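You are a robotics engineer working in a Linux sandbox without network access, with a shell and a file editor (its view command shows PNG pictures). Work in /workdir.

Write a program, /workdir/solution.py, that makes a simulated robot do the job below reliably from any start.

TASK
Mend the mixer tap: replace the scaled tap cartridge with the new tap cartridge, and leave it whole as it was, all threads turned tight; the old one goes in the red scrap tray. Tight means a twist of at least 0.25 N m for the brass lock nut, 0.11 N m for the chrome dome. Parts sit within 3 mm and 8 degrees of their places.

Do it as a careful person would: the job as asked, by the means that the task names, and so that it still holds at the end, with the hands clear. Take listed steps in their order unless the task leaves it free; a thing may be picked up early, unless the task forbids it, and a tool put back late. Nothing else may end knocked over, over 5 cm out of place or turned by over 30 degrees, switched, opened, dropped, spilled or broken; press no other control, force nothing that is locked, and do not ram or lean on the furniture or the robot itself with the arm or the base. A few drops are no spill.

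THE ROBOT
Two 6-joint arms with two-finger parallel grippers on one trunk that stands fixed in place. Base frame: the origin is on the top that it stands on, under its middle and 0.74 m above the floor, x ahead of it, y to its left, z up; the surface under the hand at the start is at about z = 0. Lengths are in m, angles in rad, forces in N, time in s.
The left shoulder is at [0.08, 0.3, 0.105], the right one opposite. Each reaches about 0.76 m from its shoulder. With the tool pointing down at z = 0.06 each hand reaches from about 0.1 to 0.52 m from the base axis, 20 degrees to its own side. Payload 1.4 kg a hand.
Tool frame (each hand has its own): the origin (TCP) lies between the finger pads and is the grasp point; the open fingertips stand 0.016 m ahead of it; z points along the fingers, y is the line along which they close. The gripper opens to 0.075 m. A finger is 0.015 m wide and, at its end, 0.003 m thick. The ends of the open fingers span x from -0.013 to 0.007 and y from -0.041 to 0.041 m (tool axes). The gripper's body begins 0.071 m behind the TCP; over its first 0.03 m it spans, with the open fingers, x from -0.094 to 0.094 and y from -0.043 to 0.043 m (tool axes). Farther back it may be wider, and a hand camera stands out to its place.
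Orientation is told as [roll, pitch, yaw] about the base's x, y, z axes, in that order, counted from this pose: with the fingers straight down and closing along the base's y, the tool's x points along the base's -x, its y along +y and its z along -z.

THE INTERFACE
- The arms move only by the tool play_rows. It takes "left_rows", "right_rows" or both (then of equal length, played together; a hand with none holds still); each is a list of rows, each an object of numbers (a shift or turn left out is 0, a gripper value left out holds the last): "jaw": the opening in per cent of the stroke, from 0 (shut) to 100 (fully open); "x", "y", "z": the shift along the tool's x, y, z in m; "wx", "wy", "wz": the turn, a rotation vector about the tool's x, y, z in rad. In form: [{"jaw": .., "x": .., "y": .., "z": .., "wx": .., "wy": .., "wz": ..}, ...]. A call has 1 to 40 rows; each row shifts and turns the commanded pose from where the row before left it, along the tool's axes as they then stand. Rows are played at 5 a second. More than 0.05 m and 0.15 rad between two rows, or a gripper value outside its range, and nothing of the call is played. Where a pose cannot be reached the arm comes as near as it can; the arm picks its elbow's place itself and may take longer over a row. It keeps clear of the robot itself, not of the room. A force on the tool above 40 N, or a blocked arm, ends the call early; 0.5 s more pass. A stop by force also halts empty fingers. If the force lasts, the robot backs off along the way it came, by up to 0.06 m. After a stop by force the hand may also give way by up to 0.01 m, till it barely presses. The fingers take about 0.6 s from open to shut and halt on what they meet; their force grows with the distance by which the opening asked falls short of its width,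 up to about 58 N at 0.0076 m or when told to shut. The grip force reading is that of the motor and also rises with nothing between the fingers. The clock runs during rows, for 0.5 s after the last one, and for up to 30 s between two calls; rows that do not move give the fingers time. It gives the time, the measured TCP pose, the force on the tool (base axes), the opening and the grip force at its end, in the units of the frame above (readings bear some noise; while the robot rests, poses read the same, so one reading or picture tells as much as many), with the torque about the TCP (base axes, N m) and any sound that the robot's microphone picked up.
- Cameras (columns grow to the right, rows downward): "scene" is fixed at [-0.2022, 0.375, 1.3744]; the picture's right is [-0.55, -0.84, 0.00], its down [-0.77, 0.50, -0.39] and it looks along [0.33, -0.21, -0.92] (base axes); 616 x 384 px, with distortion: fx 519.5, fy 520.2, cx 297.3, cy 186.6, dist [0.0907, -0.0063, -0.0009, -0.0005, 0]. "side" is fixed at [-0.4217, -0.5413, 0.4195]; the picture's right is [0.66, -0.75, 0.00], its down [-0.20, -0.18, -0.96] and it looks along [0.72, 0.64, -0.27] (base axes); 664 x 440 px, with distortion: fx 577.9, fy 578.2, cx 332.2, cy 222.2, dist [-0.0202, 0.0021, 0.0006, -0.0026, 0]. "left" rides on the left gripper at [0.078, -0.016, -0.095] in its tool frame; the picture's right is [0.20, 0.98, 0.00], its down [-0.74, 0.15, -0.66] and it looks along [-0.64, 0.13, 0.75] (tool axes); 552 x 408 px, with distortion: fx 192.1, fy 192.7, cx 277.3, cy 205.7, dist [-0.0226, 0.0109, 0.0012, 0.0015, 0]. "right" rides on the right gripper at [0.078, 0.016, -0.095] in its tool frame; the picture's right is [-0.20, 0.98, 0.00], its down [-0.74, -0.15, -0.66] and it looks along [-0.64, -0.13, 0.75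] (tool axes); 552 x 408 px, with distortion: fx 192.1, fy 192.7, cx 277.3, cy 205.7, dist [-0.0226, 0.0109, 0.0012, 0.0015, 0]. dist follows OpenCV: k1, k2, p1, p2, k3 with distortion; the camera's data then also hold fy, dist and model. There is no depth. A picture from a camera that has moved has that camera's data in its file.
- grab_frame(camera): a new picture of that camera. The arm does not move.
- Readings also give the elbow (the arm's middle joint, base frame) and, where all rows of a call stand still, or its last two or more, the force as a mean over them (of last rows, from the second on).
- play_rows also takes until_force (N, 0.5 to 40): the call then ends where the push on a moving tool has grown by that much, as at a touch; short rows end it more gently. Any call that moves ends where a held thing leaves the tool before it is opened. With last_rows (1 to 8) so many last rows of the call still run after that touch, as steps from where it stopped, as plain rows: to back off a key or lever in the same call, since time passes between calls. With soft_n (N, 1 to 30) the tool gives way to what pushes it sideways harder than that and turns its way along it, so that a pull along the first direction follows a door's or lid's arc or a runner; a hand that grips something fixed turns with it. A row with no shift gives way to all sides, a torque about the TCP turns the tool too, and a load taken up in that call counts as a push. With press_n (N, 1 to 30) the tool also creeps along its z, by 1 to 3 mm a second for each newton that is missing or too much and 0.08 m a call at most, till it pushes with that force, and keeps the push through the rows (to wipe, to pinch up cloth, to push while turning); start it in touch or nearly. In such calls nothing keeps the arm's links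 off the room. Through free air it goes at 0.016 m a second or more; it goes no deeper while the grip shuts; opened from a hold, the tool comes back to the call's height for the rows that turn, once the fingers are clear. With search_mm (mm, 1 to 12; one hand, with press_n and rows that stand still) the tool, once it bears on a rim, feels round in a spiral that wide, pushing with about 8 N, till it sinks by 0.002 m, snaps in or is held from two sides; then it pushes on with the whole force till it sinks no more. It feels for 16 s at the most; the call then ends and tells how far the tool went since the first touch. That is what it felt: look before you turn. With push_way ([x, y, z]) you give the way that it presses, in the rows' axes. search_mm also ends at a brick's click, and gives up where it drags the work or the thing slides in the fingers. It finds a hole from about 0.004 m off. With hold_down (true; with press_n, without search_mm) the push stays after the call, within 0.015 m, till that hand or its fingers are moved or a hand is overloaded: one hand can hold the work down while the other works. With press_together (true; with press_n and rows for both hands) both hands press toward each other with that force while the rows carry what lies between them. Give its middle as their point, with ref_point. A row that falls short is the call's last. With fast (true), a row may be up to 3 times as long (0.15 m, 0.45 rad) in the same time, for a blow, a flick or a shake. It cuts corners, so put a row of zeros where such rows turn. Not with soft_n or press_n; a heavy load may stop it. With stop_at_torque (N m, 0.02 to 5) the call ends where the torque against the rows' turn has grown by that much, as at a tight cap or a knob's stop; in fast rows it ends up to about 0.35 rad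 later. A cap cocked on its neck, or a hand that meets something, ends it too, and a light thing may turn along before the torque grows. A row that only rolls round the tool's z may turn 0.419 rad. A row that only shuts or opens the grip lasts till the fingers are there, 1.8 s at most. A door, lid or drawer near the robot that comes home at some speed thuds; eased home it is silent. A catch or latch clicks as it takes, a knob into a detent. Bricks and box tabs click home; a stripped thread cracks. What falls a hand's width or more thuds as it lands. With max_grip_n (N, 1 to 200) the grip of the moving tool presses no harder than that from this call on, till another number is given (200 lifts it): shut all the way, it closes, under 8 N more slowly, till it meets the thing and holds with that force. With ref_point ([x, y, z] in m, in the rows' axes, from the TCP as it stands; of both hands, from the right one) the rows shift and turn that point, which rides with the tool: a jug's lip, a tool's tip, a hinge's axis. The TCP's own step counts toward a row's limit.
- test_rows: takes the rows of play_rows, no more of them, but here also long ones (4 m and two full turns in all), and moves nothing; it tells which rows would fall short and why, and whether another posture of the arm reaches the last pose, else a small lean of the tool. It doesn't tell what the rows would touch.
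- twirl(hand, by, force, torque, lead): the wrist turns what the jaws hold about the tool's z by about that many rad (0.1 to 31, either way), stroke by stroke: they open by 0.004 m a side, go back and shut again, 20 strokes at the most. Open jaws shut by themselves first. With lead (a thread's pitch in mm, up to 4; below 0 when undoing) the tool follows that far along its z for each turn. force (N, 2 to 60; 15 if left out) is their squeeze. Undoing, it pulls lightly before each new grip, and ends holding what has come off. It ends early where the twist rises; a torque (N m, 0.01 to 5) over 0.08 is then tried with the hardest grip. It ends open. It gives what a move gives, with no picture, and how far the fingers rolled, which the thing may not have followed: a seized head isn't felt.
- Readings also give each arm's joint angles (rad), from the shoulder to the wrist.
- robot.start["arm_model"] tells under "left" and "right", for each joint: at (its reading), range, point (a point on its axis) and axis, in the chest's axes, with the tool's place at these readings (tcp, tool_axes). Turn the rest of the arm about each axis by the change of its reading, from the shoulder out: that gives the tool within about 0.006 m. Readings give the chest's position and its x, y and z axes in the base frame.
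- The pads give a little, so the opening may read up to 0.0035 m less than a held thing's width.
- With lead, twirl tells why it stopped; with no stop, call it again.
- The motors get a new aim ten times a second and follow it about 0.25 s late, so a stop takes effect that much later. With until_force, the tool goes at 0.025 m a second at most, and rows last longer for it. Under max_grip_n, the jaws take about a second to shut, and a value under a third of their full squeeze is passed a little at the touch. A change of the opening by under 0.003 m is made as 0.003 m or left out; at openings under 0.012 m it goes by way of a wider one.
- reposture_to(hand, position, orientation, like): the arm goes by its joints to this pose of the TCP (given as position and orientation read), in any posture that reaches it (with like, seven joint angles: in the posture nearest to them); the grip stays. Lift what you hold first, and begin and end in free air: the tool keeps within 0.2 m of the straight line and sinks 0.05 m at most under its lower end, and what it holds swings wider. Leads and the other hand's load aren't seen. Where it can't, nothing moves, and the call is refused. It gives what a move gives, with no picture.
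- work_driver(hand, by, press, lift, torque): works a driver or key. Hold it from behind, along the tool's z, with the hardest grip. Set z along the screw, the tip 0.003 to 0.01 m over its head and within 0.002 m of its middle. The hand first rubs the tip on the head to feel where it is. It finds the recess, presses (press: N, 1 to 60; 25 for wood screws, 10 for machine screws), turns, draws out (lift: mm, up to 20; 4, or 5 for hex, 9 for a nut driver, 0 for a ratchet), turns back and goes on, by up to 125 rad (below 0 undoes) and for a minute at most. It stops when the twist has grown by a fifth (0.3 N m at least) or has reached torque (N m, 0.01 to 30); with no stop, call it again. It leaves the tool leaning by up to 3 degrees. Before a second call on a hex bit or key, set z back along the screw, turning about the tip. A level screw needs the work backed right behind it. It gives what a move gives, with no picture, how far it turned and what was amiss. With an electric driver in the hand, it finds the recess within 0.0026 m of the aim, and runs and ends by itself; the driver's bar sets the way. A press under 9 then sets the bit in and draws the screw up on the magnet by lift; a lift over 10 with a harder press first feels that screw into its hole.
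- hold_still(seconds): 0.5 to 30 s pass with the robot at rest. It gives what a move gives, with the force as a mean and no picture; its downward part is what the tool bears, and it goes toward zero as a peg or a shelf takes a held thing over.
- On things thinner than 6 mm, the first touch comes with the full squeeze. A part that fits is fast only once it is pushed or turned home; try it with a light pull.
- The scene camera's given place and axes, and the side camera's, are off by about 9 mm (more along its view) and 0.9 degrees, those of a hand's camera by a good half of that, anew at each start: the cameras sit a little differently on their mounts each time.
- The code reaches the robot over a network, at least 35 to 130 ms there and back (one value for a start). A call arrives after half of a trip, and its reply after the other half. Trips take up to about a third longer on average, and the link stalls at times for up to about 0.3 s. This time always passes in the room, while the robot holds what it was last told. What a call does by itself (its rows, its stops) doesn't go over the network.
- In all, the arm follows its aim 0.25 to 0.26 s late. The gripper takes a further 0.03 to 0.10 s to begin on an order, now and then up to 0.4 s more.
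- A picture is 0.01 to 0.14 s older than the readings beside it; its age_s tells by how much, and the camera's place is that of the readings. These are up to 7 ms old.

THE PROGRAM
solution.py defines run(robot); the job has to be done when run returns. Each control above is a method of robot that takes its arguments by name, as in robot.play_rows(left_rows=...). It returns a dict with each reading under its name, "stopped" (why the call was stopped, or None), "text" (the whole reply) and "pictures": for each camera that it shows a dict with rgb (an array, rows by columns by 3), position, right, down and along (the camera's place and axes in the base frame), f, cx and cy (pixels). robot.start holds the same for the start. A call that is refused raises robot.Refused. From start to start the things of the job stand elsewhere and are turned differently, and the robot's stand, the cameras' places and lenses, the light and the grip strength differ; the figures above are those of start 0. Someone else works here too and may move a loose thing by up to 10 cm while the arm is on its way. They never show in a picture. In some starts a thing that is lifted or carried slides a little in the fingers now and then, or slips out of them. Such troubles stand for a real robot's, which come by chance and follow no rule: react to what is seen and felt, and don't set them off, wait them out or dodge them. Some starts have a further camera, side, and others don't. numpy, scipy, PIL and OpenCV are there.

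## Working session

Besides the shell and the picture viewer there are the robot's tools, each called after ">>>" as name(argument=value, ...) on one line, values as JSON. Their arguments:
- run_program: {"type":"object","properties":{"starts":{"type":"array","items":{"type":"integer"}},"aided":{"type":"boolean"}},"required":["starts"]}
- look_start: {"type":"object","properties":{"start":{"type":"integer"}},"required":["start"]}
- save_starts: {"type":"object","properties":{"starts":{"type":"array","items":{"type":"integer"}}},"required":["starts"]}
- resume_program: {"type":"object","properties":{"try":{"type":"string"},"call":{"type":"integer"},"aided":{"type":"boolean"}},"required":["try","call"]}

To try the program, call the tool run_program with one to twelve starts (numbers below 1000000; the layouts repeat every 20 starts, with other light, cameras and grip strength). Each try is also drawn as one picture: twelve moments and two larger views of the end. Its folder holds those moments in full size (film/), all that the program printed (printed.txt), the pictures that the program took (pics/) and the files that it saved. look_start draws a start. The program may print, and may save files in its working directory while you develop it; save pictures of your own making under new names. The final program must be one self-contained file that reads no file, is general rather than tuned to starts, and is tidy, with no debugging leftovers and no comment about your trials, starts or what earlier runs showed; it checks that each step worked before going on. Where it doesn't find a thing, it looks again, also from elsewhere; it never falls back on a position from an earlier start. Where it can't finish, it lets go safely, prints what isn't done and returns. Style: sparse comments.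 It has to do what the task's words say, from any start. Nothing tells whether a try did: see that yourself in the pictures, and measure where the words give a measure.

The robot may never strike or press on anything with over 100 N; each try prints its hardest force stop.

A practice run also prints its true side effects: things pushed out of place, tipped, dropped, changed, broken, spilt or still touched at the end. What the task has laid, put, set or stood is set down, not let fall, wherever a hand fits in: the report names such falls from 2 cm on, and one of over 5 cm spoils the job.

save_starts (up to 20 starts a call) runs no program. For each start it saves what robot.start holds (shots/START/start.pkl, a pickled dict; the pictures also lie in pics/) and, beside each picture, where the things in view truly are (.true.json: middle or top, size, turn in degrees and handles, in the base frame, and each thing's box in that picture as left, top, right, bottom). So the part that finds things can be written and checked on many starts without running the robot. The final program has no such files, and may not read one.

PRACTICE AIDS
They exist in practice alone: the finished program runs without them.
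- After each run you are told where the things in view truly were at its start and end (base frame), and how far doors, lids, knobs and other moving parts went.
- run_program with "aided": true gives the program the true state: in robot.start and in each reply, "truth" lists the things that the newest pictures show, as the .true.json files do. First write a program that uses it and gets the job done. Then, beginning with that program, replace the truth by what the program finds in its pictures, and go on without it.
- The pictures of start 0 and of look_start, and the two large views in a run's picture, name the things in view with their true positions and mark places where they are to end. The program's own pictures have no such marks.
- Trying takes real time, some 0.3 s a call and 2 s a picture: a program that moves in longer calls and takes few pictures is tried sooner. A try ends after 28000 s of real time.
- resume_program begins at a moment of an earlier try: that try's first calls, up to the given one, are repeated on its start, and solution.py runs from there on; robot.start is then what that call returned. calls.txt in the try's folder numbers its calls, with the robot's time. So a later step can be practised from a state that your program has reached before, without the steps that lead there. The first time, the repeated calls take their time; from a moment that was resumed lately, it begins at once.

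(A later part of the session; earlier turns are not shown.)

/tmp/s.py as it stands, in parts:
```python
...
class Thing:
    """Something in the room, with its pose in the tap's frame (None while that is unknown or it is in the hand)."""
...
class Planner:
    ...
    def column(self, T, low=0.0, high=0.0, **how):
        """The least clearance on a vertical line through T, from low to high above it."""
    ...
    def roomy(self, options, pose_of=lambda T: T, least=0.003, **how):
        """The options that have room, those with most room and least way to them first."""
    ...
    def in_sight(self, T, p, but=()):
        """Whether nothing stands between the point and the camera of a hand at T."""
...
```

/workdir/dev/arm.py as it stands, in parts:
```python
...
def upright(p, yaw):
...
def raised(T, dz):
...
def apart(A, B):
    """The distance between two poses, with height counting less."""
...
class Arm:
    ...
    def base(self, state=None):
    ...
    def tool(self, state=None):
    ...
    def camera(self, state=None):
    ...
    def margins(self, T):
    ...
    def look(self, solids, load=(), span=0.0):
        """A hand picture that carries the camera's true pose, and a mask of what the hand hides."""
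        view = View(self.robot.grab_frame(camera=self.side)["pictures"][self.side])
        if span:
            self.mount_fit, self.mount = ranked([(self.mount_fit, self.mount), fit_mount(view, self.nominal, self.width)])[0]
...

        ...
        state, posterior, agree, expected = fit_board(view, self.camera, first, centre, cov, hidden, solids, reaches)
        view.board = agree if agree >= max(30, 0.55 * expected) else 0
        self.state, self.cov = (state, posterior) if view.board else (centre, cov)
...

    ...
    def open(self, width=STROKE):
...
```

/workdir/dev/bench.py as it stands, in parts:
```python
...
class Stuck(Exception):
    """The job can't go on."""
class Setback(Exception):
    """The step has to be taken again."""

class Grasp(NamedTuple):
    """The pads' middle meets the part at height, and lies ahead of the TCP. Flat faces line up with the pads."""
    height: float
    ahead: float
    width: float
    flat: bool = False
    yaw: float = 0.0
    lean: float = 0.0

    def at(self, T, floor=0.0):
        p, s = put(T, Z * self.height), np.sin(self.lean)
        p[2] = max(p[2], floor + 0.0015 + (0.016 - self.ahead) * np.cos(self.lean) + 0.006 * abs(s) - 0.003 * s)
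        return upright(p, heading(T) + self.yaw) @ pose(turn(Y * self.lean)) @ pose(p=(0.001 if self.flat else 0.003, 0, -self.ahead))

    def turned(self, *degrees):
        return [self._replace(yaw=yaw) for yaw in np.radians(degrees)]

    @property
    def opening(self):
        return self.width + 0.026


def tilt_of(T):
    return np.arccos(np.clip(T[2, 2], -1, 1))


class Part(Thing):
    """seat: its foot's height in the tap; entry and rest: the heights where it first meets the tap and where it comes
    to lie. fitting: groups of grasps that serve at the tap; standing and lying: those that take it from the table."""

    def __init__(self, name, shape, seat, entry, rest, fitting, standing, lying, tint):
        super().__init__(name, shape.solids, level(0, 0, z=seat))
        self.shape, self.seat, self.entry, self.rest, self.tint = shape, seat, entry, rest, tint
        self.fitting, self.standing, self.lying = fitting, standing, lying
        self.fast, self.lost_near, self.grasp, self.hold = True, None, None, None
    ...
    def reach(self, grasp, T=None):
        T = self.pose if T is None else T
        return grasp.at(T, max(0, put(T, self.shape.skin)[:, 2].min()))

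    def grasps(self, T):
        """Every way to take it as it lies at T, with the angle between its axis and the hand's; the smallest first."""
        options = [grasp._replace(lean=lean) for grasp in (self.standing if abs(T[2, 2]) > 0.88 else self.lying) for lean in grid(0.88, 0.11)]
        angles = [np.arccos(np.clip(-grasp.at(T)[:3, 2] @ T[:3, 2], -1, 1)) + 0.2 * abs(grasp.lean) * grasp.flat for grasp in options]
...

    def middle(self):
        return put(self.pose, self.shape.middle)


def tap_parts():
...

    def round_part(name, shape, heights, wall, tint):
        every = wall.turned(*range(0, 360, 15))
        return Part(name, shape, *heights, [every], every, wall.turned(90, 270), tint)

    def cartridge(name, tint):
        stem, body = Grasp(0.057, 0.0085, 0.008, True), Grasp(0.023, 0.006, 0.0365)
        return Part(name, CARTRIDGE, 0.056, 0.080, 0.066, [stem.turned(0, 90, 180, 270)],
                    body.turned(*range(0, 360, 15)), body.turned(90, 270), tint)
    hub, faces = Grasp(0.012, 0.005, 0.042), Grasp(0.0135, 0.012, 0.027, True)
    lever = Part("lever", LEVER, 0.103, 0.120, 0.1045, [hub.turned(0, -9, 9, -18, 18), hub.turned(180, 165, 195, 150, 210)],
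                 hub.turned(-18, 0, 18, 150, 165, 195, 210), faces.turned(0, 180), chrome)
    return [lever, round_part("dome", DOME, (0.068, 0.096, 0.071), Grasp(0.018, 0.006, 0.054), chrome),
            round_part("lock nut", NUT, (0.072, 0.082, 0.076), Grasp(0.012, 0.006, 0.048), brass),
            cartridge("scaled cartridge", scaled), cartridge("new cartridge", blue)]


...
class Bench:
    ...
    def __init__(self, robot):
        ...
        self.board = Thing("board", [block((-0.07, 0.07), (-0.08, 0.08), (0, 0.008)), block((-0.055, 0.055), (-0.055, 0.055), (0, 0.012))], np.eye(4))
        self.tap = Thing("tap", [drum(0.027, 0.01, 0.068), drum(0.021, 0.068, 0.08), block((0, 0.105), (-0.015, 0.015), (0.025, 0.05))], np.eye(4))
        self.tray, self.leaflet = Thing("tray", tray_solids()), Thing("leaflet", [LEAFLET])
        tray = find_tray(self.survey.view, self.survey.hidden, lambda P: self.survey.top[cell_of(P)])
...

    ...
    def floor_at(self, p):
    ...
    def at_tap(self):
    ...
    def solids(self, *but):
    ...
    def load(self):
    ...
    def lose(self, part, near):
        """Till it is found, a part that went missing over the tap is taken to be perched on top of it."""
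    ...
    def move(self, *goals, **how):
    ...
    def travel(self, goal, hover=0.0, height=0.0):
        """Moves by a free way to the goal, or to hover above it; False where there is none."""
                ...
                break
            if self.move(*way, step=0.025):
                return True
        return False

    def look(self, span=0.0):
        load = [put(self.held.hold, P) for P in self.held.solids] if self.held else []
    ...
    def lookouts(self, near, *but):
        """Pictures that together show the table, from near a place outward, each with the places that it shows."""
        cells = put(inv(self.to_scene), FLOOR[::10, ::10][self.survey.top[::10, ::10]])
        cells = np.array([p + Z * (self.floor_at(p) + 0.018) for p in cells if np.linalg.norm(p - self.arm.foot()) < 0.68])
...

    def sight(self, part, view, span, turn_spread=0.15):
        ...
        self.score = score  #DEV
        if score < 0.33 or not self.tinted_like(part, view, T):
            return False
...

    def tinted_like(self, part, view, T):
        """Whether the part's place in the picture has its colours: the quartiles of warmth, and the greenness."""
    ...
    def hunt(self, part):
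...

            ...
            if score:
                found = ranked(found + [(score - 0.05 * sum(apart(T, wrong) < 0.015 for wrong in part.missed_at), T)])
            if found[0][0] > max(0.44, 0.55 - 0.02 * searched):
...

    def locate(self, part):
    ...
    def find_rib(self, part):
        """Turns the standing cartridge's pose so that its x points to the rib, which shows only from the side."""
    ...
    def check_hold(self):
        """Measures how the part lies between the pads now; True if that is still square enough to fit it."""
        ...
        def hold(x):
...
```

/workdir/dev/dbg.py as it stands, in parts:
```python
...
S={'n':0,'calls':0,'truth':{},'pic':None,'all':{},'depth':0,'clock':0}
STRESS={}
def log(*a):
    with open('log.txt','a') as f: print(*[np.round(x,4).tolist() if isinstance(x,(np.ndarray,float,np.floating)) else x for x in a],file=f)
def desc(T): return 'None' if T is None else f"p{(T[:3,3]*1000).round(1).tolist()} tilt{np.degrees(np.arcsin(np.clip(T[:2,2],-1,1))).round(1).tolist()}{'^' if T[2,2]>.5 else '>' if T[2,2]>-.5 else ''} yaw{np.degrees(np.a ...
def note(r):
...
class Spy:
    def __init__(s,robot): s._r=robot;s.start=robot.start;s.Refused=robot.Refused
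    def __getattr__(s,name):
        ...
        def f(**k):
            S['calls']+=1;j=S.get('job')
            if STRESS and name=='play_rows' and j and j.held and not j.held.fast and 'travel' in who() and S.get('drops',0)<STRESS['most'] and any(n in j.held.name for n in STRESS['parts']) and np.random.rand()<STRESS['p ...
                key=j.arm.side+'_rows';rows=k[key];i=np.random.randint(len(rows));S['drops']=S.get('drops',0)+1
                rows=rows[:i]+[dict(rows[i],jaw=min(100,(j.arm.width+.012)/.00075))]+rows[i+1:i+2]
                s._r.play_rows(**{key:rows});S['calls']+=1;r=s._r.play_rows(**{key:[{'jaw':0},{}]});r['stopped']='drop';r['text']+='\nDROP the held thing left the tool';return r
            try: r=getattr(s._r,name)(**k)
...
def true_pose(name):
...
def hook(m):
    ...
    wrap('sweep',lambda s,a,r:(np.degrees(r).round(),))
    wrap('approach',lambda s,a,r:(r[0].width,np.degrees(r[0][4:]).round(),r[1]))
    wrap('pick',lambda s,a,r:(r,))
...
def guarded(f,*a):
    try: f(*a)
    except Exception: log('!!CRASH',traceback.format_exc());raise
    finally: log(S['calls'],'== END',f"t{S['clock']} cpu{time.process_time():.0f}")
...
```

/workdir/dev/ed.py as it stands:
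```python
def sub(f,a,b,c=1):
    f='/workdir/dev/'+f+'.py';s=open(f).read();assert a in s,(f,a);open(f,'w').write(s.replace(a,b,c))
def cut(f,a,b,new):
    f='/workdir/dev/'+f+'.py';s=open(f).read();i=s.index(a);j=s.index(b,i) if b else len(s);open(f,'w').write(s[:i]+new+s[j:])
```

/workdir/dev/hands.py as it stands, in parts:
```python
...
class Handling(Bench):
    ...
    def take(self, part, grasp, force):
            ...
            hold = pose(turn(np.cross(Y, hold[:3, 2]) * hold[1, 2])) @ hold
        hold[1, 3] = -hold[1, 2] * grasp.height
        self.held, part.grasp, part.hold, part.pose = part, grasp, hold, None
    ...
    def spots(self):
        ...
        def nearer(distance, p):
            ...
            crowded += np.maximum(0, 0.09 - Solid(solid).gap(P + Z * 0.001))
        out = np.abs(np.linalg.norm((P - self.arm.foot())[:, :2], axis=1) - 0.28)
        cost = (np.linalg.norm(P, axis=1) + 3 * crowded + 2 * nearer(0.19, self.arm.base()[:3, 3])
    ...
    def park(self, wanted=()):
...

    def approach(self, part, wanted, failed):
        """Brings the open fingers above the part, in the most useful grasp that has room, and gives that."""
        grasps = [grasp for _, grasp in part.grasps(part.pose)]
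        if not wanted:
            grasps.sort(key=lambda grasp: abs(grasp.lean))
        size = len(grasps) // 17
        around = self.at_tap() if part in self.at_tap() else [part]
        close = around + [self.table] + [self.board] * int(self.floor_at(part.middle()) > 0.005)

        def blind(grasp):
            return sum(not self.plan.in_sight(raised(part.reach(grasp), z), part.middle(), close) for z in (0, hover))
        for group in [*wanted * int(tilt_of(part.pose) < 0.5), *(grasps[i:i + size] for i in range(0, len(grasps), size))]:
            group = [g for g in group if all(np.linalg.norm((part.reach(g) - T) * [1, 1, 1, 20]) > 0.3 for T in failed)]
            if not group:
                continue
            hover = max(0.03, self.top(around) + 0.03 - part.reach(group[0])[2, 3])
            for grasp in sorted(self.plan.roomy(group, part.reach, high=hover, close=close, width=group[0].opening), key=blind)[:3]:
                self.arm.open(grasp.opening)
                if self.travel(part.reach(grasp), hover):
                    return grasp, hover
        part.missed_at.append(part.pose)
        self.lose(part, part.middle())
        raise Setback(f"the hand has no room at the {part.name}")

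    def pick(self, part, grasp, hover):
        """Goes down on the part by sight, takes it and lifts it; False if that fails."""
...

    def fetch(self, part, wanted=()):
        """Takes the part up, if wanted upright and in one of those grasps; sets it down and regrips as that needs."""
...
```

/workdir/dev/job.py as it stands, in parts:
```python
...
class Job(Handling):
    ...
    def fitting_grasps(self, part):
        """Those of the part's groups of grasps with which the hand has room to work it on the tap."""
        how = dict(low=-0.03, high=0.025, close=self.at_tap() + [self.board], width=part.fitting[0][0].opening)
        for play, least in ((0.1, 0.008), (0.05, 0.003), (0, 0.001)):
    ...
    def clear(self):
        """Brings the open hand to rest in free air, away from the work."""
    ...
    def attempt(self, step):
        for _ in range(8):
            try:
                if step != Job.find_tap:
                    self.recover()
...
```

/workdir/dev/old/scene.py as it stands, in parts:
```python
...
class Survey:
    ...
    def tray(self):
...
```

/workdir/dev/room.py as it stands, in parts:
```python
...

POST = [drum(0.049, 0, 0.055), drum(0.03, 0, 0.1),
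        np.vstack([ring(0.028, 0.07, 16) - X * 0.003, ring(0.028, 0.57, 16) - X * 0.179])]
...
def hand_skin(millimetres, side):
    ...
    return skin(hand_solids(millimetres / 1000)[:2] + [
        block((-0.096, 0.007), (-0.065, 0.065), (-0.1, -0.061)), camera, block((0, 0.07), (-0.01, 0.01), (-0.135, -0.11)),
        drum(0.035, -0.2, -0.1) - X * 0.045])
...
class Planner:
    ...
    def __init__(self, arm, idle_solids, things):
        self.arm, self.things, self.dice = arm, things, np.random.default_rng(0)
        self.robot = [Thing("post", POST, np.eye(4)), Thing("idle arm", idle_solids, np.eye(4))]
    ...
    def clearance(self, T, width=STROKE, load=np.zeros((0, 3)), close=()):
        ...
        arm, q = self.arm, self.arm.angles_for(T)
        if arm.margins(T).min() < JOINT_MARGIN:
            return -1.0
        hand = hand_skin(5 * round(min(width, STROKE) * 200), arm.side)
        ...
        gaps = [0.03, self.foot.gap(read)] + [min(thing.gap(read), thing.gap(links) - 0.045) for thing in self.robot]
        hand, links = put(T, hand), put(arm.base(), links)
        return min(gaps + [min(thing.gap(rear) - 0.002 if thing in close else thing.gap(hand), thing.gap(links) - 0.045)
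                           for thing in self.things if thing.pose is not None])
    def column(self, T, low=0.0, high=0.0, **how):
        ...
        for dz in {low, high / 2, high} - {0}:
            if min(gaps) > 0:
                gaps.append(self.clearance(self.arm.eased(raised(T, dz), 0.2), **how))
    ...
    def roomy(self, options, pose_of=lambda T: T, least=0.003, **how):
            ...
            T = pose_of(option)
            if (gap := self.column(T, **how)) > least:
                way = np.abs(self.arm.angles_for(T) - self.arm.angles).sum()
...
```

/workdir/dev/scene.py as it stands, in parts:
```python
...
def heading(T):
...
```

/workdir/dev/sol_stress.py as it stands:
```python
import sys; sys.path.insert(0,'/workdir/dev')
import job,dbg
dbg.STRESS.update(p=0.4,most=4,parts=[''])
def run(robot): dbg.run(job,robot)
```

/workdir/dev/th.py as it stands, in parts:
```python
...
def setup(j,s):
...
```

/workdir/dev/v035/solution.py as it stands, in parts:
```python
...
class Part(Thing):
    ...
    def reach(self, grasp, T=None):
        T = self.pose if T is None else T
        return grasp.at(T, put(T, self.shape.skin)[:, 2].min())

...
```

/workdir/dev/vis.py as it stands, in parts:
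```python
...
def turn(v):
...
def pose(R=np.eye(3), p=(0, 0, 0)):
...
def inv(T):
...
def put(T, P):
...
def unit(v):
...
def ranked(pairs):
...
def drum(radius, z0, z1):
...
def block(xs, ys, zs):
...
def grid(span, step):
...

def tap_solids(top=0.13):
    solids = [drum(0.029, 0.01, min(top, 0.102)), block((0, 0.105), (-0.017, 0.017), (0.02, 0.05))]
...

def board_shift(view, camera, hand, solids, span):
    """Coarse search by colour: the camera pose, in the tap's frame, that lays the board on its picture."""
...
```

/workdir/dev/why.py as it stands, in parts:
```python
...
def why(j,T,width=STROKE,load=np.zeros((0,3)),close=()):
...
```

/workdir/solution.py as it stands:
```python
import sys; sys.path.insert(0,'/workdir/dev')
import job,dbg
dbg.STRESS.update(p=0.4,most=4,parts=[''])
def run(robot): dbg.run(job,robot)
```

View /tmp/o2.png

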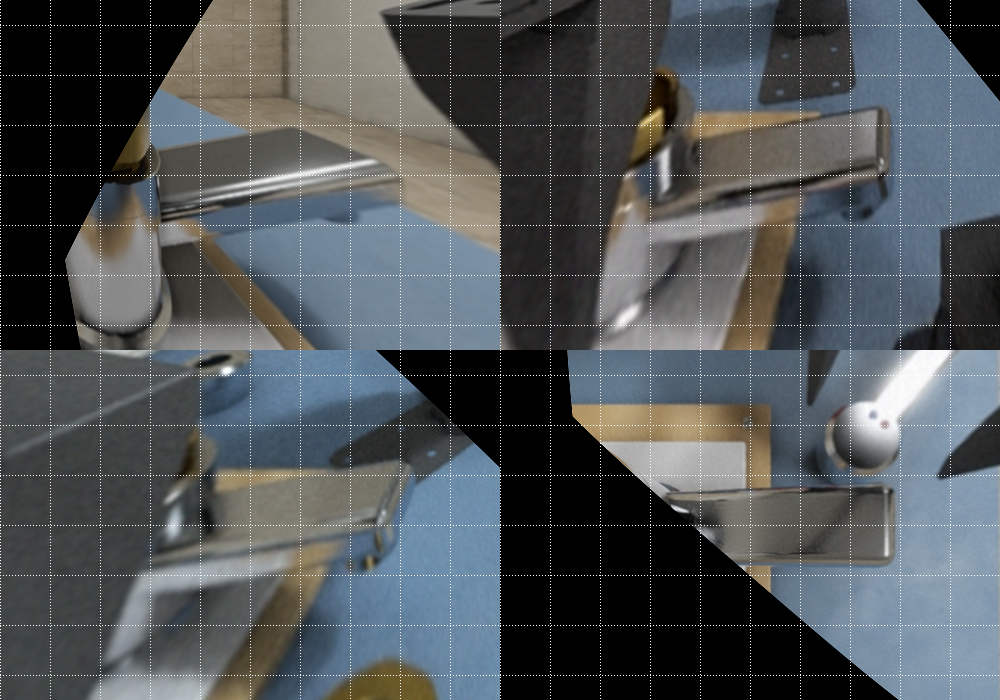

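```bash
cd /workdir/dev; python - <<'E'
from ed import *
cut('vis',"def tap_solids(top=0.13):","def board_shift",'''def tap_solids():
    return [drum(0.029, 0.01, 0.102), SPOUT, drum(0.022, 0.1, 0.13), block((0, 0.08), (-0.012, 0.012), (0.115, 0.13))]


''')
sub('bench',"block((0, 0.105), (-0.015, 0.015), (0.025, 0.05))]","SPOUT]")
sub('vis',"def tap_solids():","SPOUT = np.vstack([block([0], (-0.016, 0.016), (0.027, 0.046)), block([0.119], (-0.016, 0.016), (0.04, 0.066))])\n\n\ndef tap_solids():")
E
grep -n "tap_solids" *.py; python - <<'E'
from why import *
for n,c in ((210,369),(211,638)):
    d=f'/workdir/runs/037_start{n}';j=load(d);s=pickle.load(open(d+f'/my_{c:04d}.pkl','rb'));v=setup(j,s)
    print([(t.name,(t.pose[:3,3]*1000).round().tolist()) for t in j.plan.things if t.pose is not None]);print([(k,(put(inv(s['B']),t['centre'])*1000).round().tolist()) for k,t in s['truth'].items()])
    print((put(s['T'],block([-.096],(-.065,.065),[-.061]))*1000).round(), (put(s['T'],block([0],(-s['w']/2,s['w']/2),[.016]))*1000).round())
E
cd ..; dev/lg 037_start210 . 165 | awk '$1>=351 && $1<=358';  sed -n 195,275p dev/vis.py
```

```text
board.py:9:    free=v.sample(v.pixels(P,C),shade(v,tap_solids(),C))<0.5
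board.py:21:        ok&=v.sample(uv,np.maximum(hand,shade(v,tap_solids(),C)))<0.5
cal.py:26:        ok&=v.sample(uv,hand)<.5;ok[:240]&=v.sample(uv[:240],shade(v,tap_solids(0.12),C))<.5
scene.py:117:                      self.hidden, tap_solids(), (3, 2))[0]
vis.py:234:def tap_solids():
[('lever', [-103.0, -108.0, 0.0]), ('dome', [-4.0, -151.0, 0.0]), ('lock nut', [4.0, -327.0, 0.0]), ('scaled cartridge', [-35.0, 252.0, 9.0]), ('new cartridge', [25.0, 138.0, 20.0]), ('table', [0.0, 0.0, 0.0]), ('board', [0.0, 0.0, 0.0]), ('tap', [0.0, 0.0, 0.0]), ('tray', [-36.0, 253.0, 0.0]), ('leaflet', [-238.0, -136.0, 0.0])]
[('new tap cartridge', [-3.0, 119.0, 16.0]), ('chrome dome', [-4.0, -149.0, 17.0]), ('tap lever', [-89.0, -134.0, 14.0]), ('scaled tap cartridge', [-34.0, 249.0, 36.0]), ('red scrap tray', [-36.0, 252.0, 14.0]), ('leaflet', [-237.0, -132.0, 133.0])]
[[-129.  123.   18.]
 [ -61.   12.   18.]] [[ -6. 159.  16.]
 [ 26. 106.  16.]]
[('lever', [56.0, -125.0, 0.0]), ('dome', [73.0, 113.0, 35.0]), ('lock nut', [0.0, 0.0, 72.0]), ('scaled cartridge', [76.0, 197.0, 10.0]), ('new cartridge', [0.0, 0.0, 56.0]), ('table', [0.0, 0.0, 0.0]), ('board', [0.0, 0.0, 0.0]), ('tap', [0.0, 0.0, 0.0]), ('tray', [76.0, 196.0, 0.0]), ('leaflet', [-332.0, -248.0, 0.0])]
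[('new tap cartridge', [1.0, -0.0, 88.0]), ('brass lock nut', [0.0, 0.0, 84.0]), ('chrome dome', [75.0, 112.0, 17.0]), ('tap lever', [56.0, -150.0, 14.0]), ('scaled tap cartridge', [81.0, 204.0, 36.0]), ('red scrap tray', [79.0, 206.0, 14.0])]
[[102.  52. 131.]
 [ 85. 181. 133.]] [[ 84.  79.   9.]
 [ 74. 154.  10.]]
351 fetch/pick LOOK 76 p[2.4 124.8 67.8] tilt[31 18.5] yaw-148.9 shift [-2.3 0.7 1.6]
351 -> sight new True 0.59 p[25.1 137.5 18.4] tilt[-59.4 -30.3]> yaw175.7 true[-2.6 118.8 -9] tilt90 yaw-148
352 settle/settle t571.4 p[5 126 26.6] tilt[31.7 18.3] yaw-149.4 off [-0.9 -0.8 -3.2] F [1.5 0.2 6.9] Mz -0.28 w 0.0616 g 0.1
353 settle/settle t572.2 p[3.7 125.4 26.7] tilt[31.7 18.5] yaw-149 off [0.5 -0.2 -3.2] F [-0.3 -0.4 3] Mz -0.04 w 0.062 g 0
354 settle/settle t573 p[3.9 125.7 26.4] tilt[31.7 18.5] yaw-149.1 off [0.2 -0.5 -3] F [0.7 0.9 5.9] Mz -0.18 w 0.062 g 0
355 settle/settle t573.8 p[3.6 125.7 26.4] tilt[31.7 18.5] yaw-149.2 off [0.6 -0.5 -2.9] F [-0.6 -0.2 7.8] Mz -0.11 w 0.062 g 0
356 settle/settle t574.6 p[4 125.9 26.4] tilt[31.7 18.5] yaw-149.2 off [0.2 -0.7 -3] F [1.5 -1.5 8.5] Mz -0.25 w 0.062 g 0
357 fetch/pick LOOK 55 p[3.2 125.9 28.3] tilt[31.5 18.7] yaw-149.1 shift [-0.8 0 1.9]
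357 -> sight new True 0.61 p[24.2 136.7 16.1] tilt[-60.3 -29.4]> yaw174.8 true[-2.6 118.8 -9] tilt90 yaw-148
358 settle/settle t575.5 p[3.6 126.5 27.2] tilt[32.3 17.9] yaw-149.3 off [-0.4 -1.7 -6] F [-0.3 1.1 7.9] Mz -0.08 w 0.062 g 0.1
        for reach in (6, 4, 3, 2):
            uv, n = outline.seen(view, nominal @ twist(x))
            offset, ok = view.edges(uv, n, outline.tint, reach)
            P, target, n = outline.P[ok], (uv + n * offset[:, None])[ok], n[ok]

            def residual(x):
                return np.sum((view.pixels(P, nominal @ twist(x)) - target) * n, 1) / 0.4
            x = solve(residual, x, np.array([0.0035, 0.0035, 0.007, 0.005, 0.005, 0.005]), np.zeros(6), soft=reach / 2)[0]
        return np.sum(np.exp(-residual(x) ** 2)) / len(ok), nominal @ twist(x)
    return ranked(refined(np.r_[shift, 0, 0, 0]) for shift in shifts[np.argsort(-contrast)[:6]])[0]


def yellowness(rgb):
    warm = (np.minimum(rgb[..., 0], 1.25 * rgb[..., 1]) + rgb[..., 1]) / 2
    return (warm - rgb[..., 2]) / (warm + rgb[..., 2] + 12)


def board_outline():
    """Eight edges of 30 samples each: the wooden board's, then the white plate's."""
    outline = Outline()
    for hx, hy, z, tint in ((0.07, 0.08, 0.0072, (-1, -0.45, 0.3)), (0.055, 0.055, 0.0122, (0.1, -0.3, -1))):
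        for s in (-1, 1):
            outline.line((s * hx, 0.004 - hy, z), (s * hx, hy - 0.004, z), X * s, tint, 30)
            outline.line((0.004 - hx, s * hy, z), (hx - 0.004, s * hy, z), Y * s, tint, 30)
    return outline


def board_patches():
    """Points on the wood, on the plate and round the board, with the weight of yellowness at each."""
    def frame(hx, hy, z):
        t = np.linspace(-1, 1, 12)
        return np.array([[u * hx, s * hy, z] for u in t for s in (-1, 1)] + [[s * hx, u * hy, z] for u in t for s in (-1, 1)])
    P = [frame(0.0625, 0.062, 0.008), frame(0.0625, 0.073, 0.008), frame(0.047, 0.047, 0.011), frame(0.079, 0.089, 0.004)]
    return np.vstack(P), np.repeat([1.0, 1.0, -1.0, -1.0], 48)


SPOUT = np.vstack([block([0], (-0.016, 0.016), (0.027, 0.046)), block([0.119], (-0.016, 0.016), (0.04, 0.066))])


def tap_solids():
    return [drum(0.029, 0.01, 0.102), SPOUT, drum(0.022, 0.1, 0.13), block((0, 0.08), (-0.012, 0.012), (0.115, 0.13))]


def board_shift(view, camera, hand, solids, span):
    """Coarse search by colour: the camera pose, in the tap's frame, that lays the board on its picture."""
    P, weight = board_patches()
    image = np.where(hand > 0, np.nan, yellowness(view.smooth)).astype(np.float32)
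    free = view.sample(view.pixels(P, camera), shade(view, solids, camera)) < 0.5
    steps = np.arange(-span, span + 1e-6, 0.004)
    shifts = block(steps, steps, [0])
    best = (-np.inf, np.eye(4))
    for yaw in (-0.08, 0, 0.08):
        for dz in (-0.012, 0, 0.012):
            uv = view.pixels(put(pose(turn(Z * yaw), Z * dz), P[free]) + shifts[:, None], camera)
            f = np.where(view.inside(uv), view.sample(uv, image), np.nan)
            seen, f = np.isfinite(f), np.nan_to_num(f)
            mean = f.sum(1, keepdims=True) / np.maximum(seen.sum(1, keepdims=True), 1)
            score = np.sum((f - mean) * seen * weight[free], 1)
            if score.max() > best[0]:
                best = (score.max(), pose(turn(Z * yaw), Z * dz + shifts[score.argmax()]))
    return inv(best[1]) @ camera


def fit_board(view, camera_of, first, centre, cov, hidden, solids, reaches):
    """Fits a state x, with camera_of(x) in the tap's frame, to the board's edges. Gives x, its covariance,
    how many edge samples agree and how many should be in sight."""
    outline, n_state = board_outline(), len(centre)
    facing = np.sum((camera_of(first)[:3, 3] - outline.P) * outline.N, 1)[::30] > 0
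    root = block_diag(np.linalg.cholesky(cov), np.diag(np.where(facing, 0.3, 0.12)))
    lean = np.repeat([0.15, -0.15], 4) + 0.2 * facing * (np.arange(8) < 4)
    x = np.r_[first, lean]
    for reach in reaches:
        camera = camera_of(x[:n_state])
        uv, n = outline.seen(view, camera)
        offset, ok = view.edges(uv, n, outline.tint, reach, 4)
        free = view.inside(uv) & (view.sample(uv, np.maximum(hidden, shade(view, solids, camera))) < 0.5)
        ok &= free
        P, target, n, edge = outline.P[ok], (uv + n * offset[:, None])[ok], n[ok], np.flatnonzero(ok) // 30

        def residual(x):
            return (np.sum((view.pixels(P, camera_of(x[:n_state])) - target) * n, 1) + x[n_state:][edge]) / 0.3
```

```bash
cd /workdir/dev; python - <<'E'
from ed import *
# planner
sub('room',"block((-0.096, 0.007), (-0.065, 0.065), (-0.1, -0.061))","block((-0.096, 0.007), (-0.065, 0.065), (-0.1, -0.058))")
sub('room',"self.arm, self.things, self.dice = arm, things, np.random.default_rng(0)","self.arm, self.things, self.barred, self.dice = arm, things, [], np.random.default_rng(0)")
sub('room',"""        if arm.margins(T).min() < JOINT_MARGIN:
            return -1.0""","""        if arm.margins(T).min() < JOINT_MARGIN or arm.chain.tool(q)[0, 3] < HINDMOST:
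            return -1.0""")
sub('room',"POST = [","HINDMOST = -0.05\nPOST = [")
sub('room',"""        hand, links = put(T, hand), put(arm.base(), links)
""","""        gaps += [np.linalg.norm(T[:3, 3] - p) - 0.02 for p in self.barred]
        hand, links = put(T, hand), put(arm.base(), links[3:])
""")
sub('room',"if min(gaps) > 0:","if min(gaps) > -0.005:")
sub('arm',"view.board = agree if agree >= max(30, 0.55 * expected) else 0","view.board = agree if agree >= max(30, 0.55 * expected) and unit(self.camera()[:3, 3])[2] > 0.22 else 0")
# grasps
cut('bench',"class Grasp(NamedTuple):","def tilt_of",'''class Grasp(NamedTuple):
    """The pads' middle meets the part at height and out from its axis, and lies ahead of the TCP. Flat faces line up
    with the pads. The open fingers have play, and their tips keep above clear."""
    height: float
    ahead: float
    width: float
    flat: bool = False
    out: float = 0.0
    yaw: float = 0.0
    lean: float = 0.0
    roll: float = 0.0
    play: float = 0.026
    clear: float = 0.0

    def at(self, T, floor=0.0):
        p, s = put(T, self.point), np.sin(self.lean)
        tips = (0.016 - self.ahead) * np.cos(self.lean) + 0.006 * abs(s) - 0.003 * s + abs(self.roll) * self.opening / 2
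        p[2] = max(p[2], max(floor, self.clear) + 0.0015 + tips)
        return (upright(p, heading(T) + self.yaw) @ pose(turn(X * self.roll) @ turn(Y * self.lean))
                @ pose(p=(0.001 if self.flat else 0.003, 0, -self.ahead)))

    def turned(self, *degrees):
        return [self._replace(yaw=yaw) for yaw in np.radians(degrees)]

    @property
    def point(self):
        return X * self.out + Z * self.height

    @property
    def opening(self):
        return self.width + self.play


''')
sub('bench',"""standing and lying: those that take it from the table.\"\"\"""","""standing and lying: those that take it from the table,
    the usual ones and spare ones.\"\"\"""")
sub('bench',"return grasp.at(T, max(0, put(T, self.shape.skin)[:, 2].min()))","return grasp.at(T, put(T, self.shape.skin)[:, 2].min())")
sub('bench',"(self.standing if abs(T[2, 2]) > 0.88 else self.lying) for lean","(self.standing if abs(T[2, 2]) > 0.88 else self.lying)[0] for lean")
sub('bench',"""    def middle(self):""","""    def tight_grasps(self):
        \"\"\"Ways to get it out of a tight place.\"\"\"
        standing = abs(self.pose[2, 2]) > 0.88
        return [grasp._replace(lean=lean, roll=roll, play=0.013, clear=0.0095)
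                for grasp in sum(self.standing if standing else self.lying, []) for lean in grid(0.6, 0.3)
                for roll in ([0] if standing or grasp.flat else grid(0.3, 0.3))]

    def middle(self):""")
cut('bench',"    def round_part(","    return [lever,",'''    def round_part(name, shape, heights, wall, tint):
        every, ends = wall.turned(*range(0, 360, 15)), Grasp(shape.height / 2, 0.006, shape.height, True)
        return Part(name, shape, *heights, [every], (every, []), (wall.turned(90, 270), ends.turned(0, 180)), tint)

    def cartridge(name, tint):
        stem, body = Grasp(0.057, 0.0085, 0.008, True).turned(0, 90, 180, 270), Grasp(0.023, 0.006, 0.0365)
        return Part(name, CARTRIDGE, 0.056, 0.080, 0.066, [stem], (body.turned(*range(0, 360, 15)), stem),
                    (body.turned(90, 270), Grasp(0.056, 0.009, 0.0095).turned(90, 270)), tint)
    hub, faces, handle = Grasp(0.012, 0.005, 0.042), Grasp(0.0135, 0.012, 0.027, True), Grasp(0.0215, 0.009, 0.0176, True, 0.045)
    lever = Part("lever", LEVER, 0.103, 0.120, 0.1045, [hub.turned(0, -9, 9, -18, 18), hub.turned(180, 165, 195, 150, 210)],
                 (hub.turned(-18, 0, 18, 150, 165, 195, 210), handle.turned(0, 180)),
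                 (faces.turned(0, 180), handle._replace(width=0.007).turned(0, 180)), chrome)
''')
sub('bench','Thing("leaflet", [LEAFLET])','Thing("leaflet", [np.vstack([LEAFLET + doubt for doubt in block(*[(-0.005, 0.005)] * 3)])])')
sub('bench',"""            if self.move(*way, step=0.025):
                return True
""","""            if self.move(*way, step=0.025):
                return True
            ahead = way[np.argmin([apart(T, self.arm.tool()) for T in way]):]
            self.plan.barred += [T[:3, 3] for T in ahead if apart(T, self.arm.tool()) > 0.02][:1]
""")
sub('bench',"""        cells = put(inv(self.to_scene), FLOOR[::10, ::10][self.survey.top[::10, ::10]])""",
"""        cells = put(inv(self.to_scene), FLOOR[::10, ::10][(self.survey.top & (FLOOR[..., 0] > HINDMOST))[::10, ::10]])""")
sub('bench',"""        if score < 0.33 or not self.tinted_like(part, view, T):""","""        if score < 0.33 or span > 0.01 and not self.tinted_like(part, view, T):""")
sub('bench',"""                found = ranked(found + [(score - 0.05 * sum(apart(T, wrong) < 0.015 for wrong in part.missed_at), T)])""",
"""                misled = score < 0.52 and any(apart(T, wrong) < 0.015 for wrong in part.missed_at)
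                found = ranked(found + [(score - 0.07 * misled, T)])""")
sub('hands',"hold[1, 3] = -hold[1, 2] * grasp.height","hold[1, 3] = -hold[1, :3] @ grasp.point")
cut('hands',"    def approach(self","    def pick(",'''    def approach(self, part, wanted, failed):
        """Brings the open fingers above the part, in the most useful grasp that has room; gives that, or None."""
        grasps = [grasp for _, grasp in part.grasps(part.pose)]
        if not wanted:
            grasps.sort(key=lambda grasp: abs(grasp.lean))
        size = len(grasps) // 17
        groups = [*wanted * int(tilt_of(part.pose) < 0.5), *(grasps[i:i + size] for i in range(0, len(grasps), size))]
        around = self.at_tap() if part in self.at_tap() else [part]
        close = around + [self.table] + [self.board] * int(self.floor_at(part.middle()) > 0.005)

        def blind(grasp):
            return sum(not self.plan.in_sight(raised(part.reach(grasp), z), part.middle(), close) for z in (0, hover))
        for group, least in [(group, 0.003) for group in groups] + [(part.tight_grasps(), -0.003)]:
            group = [g for g in group if all(np.linalg.norm((part.reach(g) - T) * [1, 1, 1, 20]) > 0.3 for T in failed)]
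            if not group:
                continue
            hover = max(0.03, self.top(around) + 0.03 - part.reach(group[0])[2, 3])
            for grasp in sorted(self.plan.roomy(group, part.reach, least, high=hover, close=close)[:8], key=blind)[:3]:
                self.arm.open(grasp.opening)
                if self.travel(part.reach(grasp), hover):
                    return grasp, hover

''')
cut('hands',"    def fetch(self",None,'''    def make_room(self, part):
        """Moves the nearest other loose part out of the way."""
        others = ranked((-np.linalg.norm(other.middle() - part.middle()), other) for other in self.parts
                        if other.pose is not None and other not in [part, *self.at_tap()] and self.floor_at(other.middle()) != 0.004)
        return any(nearness > -0.13 and self.fetch(other, aside=False) and not self.park() for nearness, other in others)

    def fetch(self, part, wanted=(), aside=True):
        """Takes the part up, if wanted upright and in one of those grasps; sets it down and regrips as that needs."""
        failed = []
        for _ in range(12):
            self.locate(part)
            keyed = part is not self.new or wanted and tilt_of(part.pose) < 0.3 and part not in self.at_tap() and self.find_rib(part)
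            way = self.approach(part, wanted, failed)
            if way is None and not aside:
                return False
            if way is None and self.make_room(part):
                continue
            if way is None or not self.pick(part, *way):
                failed += [part.reach(way[0])] if way else []
                part.missed_at.append(part.pose)
                self.lose(part, part.middle())
                if way is None:
                    raise Setback(f"the hand has no room at the {part.name}")
            elif self.check_hold() and keyed and any(way[0] in group for group in wanted) or not wanted:
                return True
            else:
                self.park(wanted)
        raise Stuck(f"the {part.name} can't be picked up")
''')
sub('room',"""            if (gap := self.column(T, **how)) > least:""","""            if (gap := self.column(T, **{"width": getattr(option, "opening", STROKE), **how})) > least:""")
sub('job',", width=part.fitting[0][0].opening)",")")
sub('job',"""        for _ in range(8):
            try:""","""        for _ in range(8):
            self.plan.barred = []
            try:""")
sub('hands',"""        out = np.abs(""","""        crowded += nearer(0.1, X * 0.1)
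        if self.tray.pose is not None:
            crowded += nearer(0.07, self.tray.pose[:3, 3] / 2)
        out = np.abs(""")
sub('dbg',"(r[0].width,np.degrees(r[0][4:]).round(),r[1]))","(r[0].width,r[0].play,np.degrees(r[0][5:8]).round(),r[1]) if r else ('none',))")
sub('dbg',"i=np.random.randint(len(rows));","i=np.random.randint(min(len(rows),STRESS['rows']));")
sub('dbg',"""S['calls']+=1;j=S.get('job')
""","""S['calls']+=1;j=S.get('job')
            if STRESS and (S['calls']>1100 or time.process_time()>420 or any(t['foot_top_z'][0]<-.2 for t in S['all'].values())): log(S['calls'],'!!CUT');raise Cut
""")
sub('dbg',"STRESS={}","STRESS={}\nclass Cut(BaseException): pass")
sub('dbg',"""    except Exception: log('!!CRASH'""","""    except Cut: pass
    except Exception: log('!!CRASH'""")
sub('dbg',"r['stopped']='drop';","S['calls']+=2;s._r.hold_still(seconds=3);note(s._r.grab_frame(camera='scene'));log(S['calls'],'!!FELL',desc(j.arm.tool()),i,true_pose(j.held.name));r['stopped']='drop';")
E
cat > tr2.py <<'E'
"""offline approach test: tr2.py RUN call part, ..."""
from why import *
for spec in ' '.join(sys.argv[1:]).split(','):
    run,c,name=spec.split();d='/workdir/runs/'+run
    f=[f for f in sorted(glob.glob(d+'/job_*_fetch.pk')) if int(f.split('_')[-2])>=int(c)][0];j=pickle.load(open(f,'rb'))[1]
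    for p,q in zip(j.parts,tap_parts()): p.standing,p.lying,p.fitting=q.standing,q.lying,q.fitting
    j.tap.__init__('tap',j.tap.solids[:2]+[SPOUT],np.eye(4));j.plan.barred=[];j.arm.open=lambda *a:0;j.travel=lambda *a:True
    part=getattr(j,name);t=time.time();r=j.approach(part,part.fitting if name!='old' else (),[]);print(spec,r and (r[0].width,r[0].play,np.degrees(r[0][5:8]).round(),why(j,part.reach(r[0]),r[0].opening)),round(time.time()-t,1))
E
python tr2.py 037_start200 165 old, 037_start200 165 lever, 037_start204 213 old, 037_start207 195 old, 037_start208 500 lever
```

```text
037_start200 165 old (0.0365, 0.013, array([90.,  0.,  0.]), {'lever': 0, 'scaled cartridge': 8, 'tray': 1}) 0.4
 037_start200 165 lever (0.042, 0.013, array([210., -34.,   0.]), {'lever': 4, 'board': 9}) 0.3
 037_start204 213 old (0.0095, 0.013, array([270.,   0.,  17.]), {'scaled cartridge': 1}) 0.2
 037_start207 195 old (0.0095, 0.013, array([270.,   0., -17.]), {'scaled cartridge': 1, 'new cartridge': 5, 'tray': 3}) 0.1
 037_start208 500 lever (0.0176, 0.013, array([0., 0., 0.]), {'lever': 6}) 0.4
```

```bash
cd /workdir/dev; python - <<'E'
from ed import *
sub('bench',"Grasp(0.056, 0.009, 0.0095)","Grasp(0.058, 0.009, 0.0095)")
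sub('hands',"""        for group, least in [(group, 0.003) for group in groups] + [(part.tight_grasps(), -0.003)]:""",
"""        for group, least, touched in [(group, 0.003, close) for group in groups] + [(part.tight_grasps(), -0.003, [self.table])]:""")
sub('hands',"least, high=hover, close=close)[:8]","least, high=hover, close=touched)[:8 if least > 0 else 2]")
E
python tr2.py 037_start200 165 old, 037_start200 165 lever, 037_start204 213 old, 037_start207 195 old, 037_start208 500 lever
sed -i "s/p=0.4,most=4/p=0.35,most=3,rows=10/" sol_stress.py; cp sol_stress.py ../solution.py
```

```text
037_start200 165 old (0.0365, 0.013, array([90.,  0.,  0.]), {'lever': 0, 'scaled cartridge': 8, 'tray': 1}) 0.4
 037_start200 165 lever (0.0176, 0.013, array([180.,   0.,   0.]), {'lever': 6, 'board': 6}) 0.3
 037_start204 213 old (0.0095, 0.013, array([270., -17.,   0.]), {'scaled cartridge': 6, 'new cartridge': 10}) 0.2
 037_start207 195 old (0.0365, 0.013, array([270.,  17., -17.]), {'scaled cartridge': 5, 'new cartridge': 2, 'tray': 6}) 0.1
 037_start208 500 lever (0.042, 0.013, array([-18.,  17.,   0.]), {'lever': 6, 'board': 7}) 0.4
```

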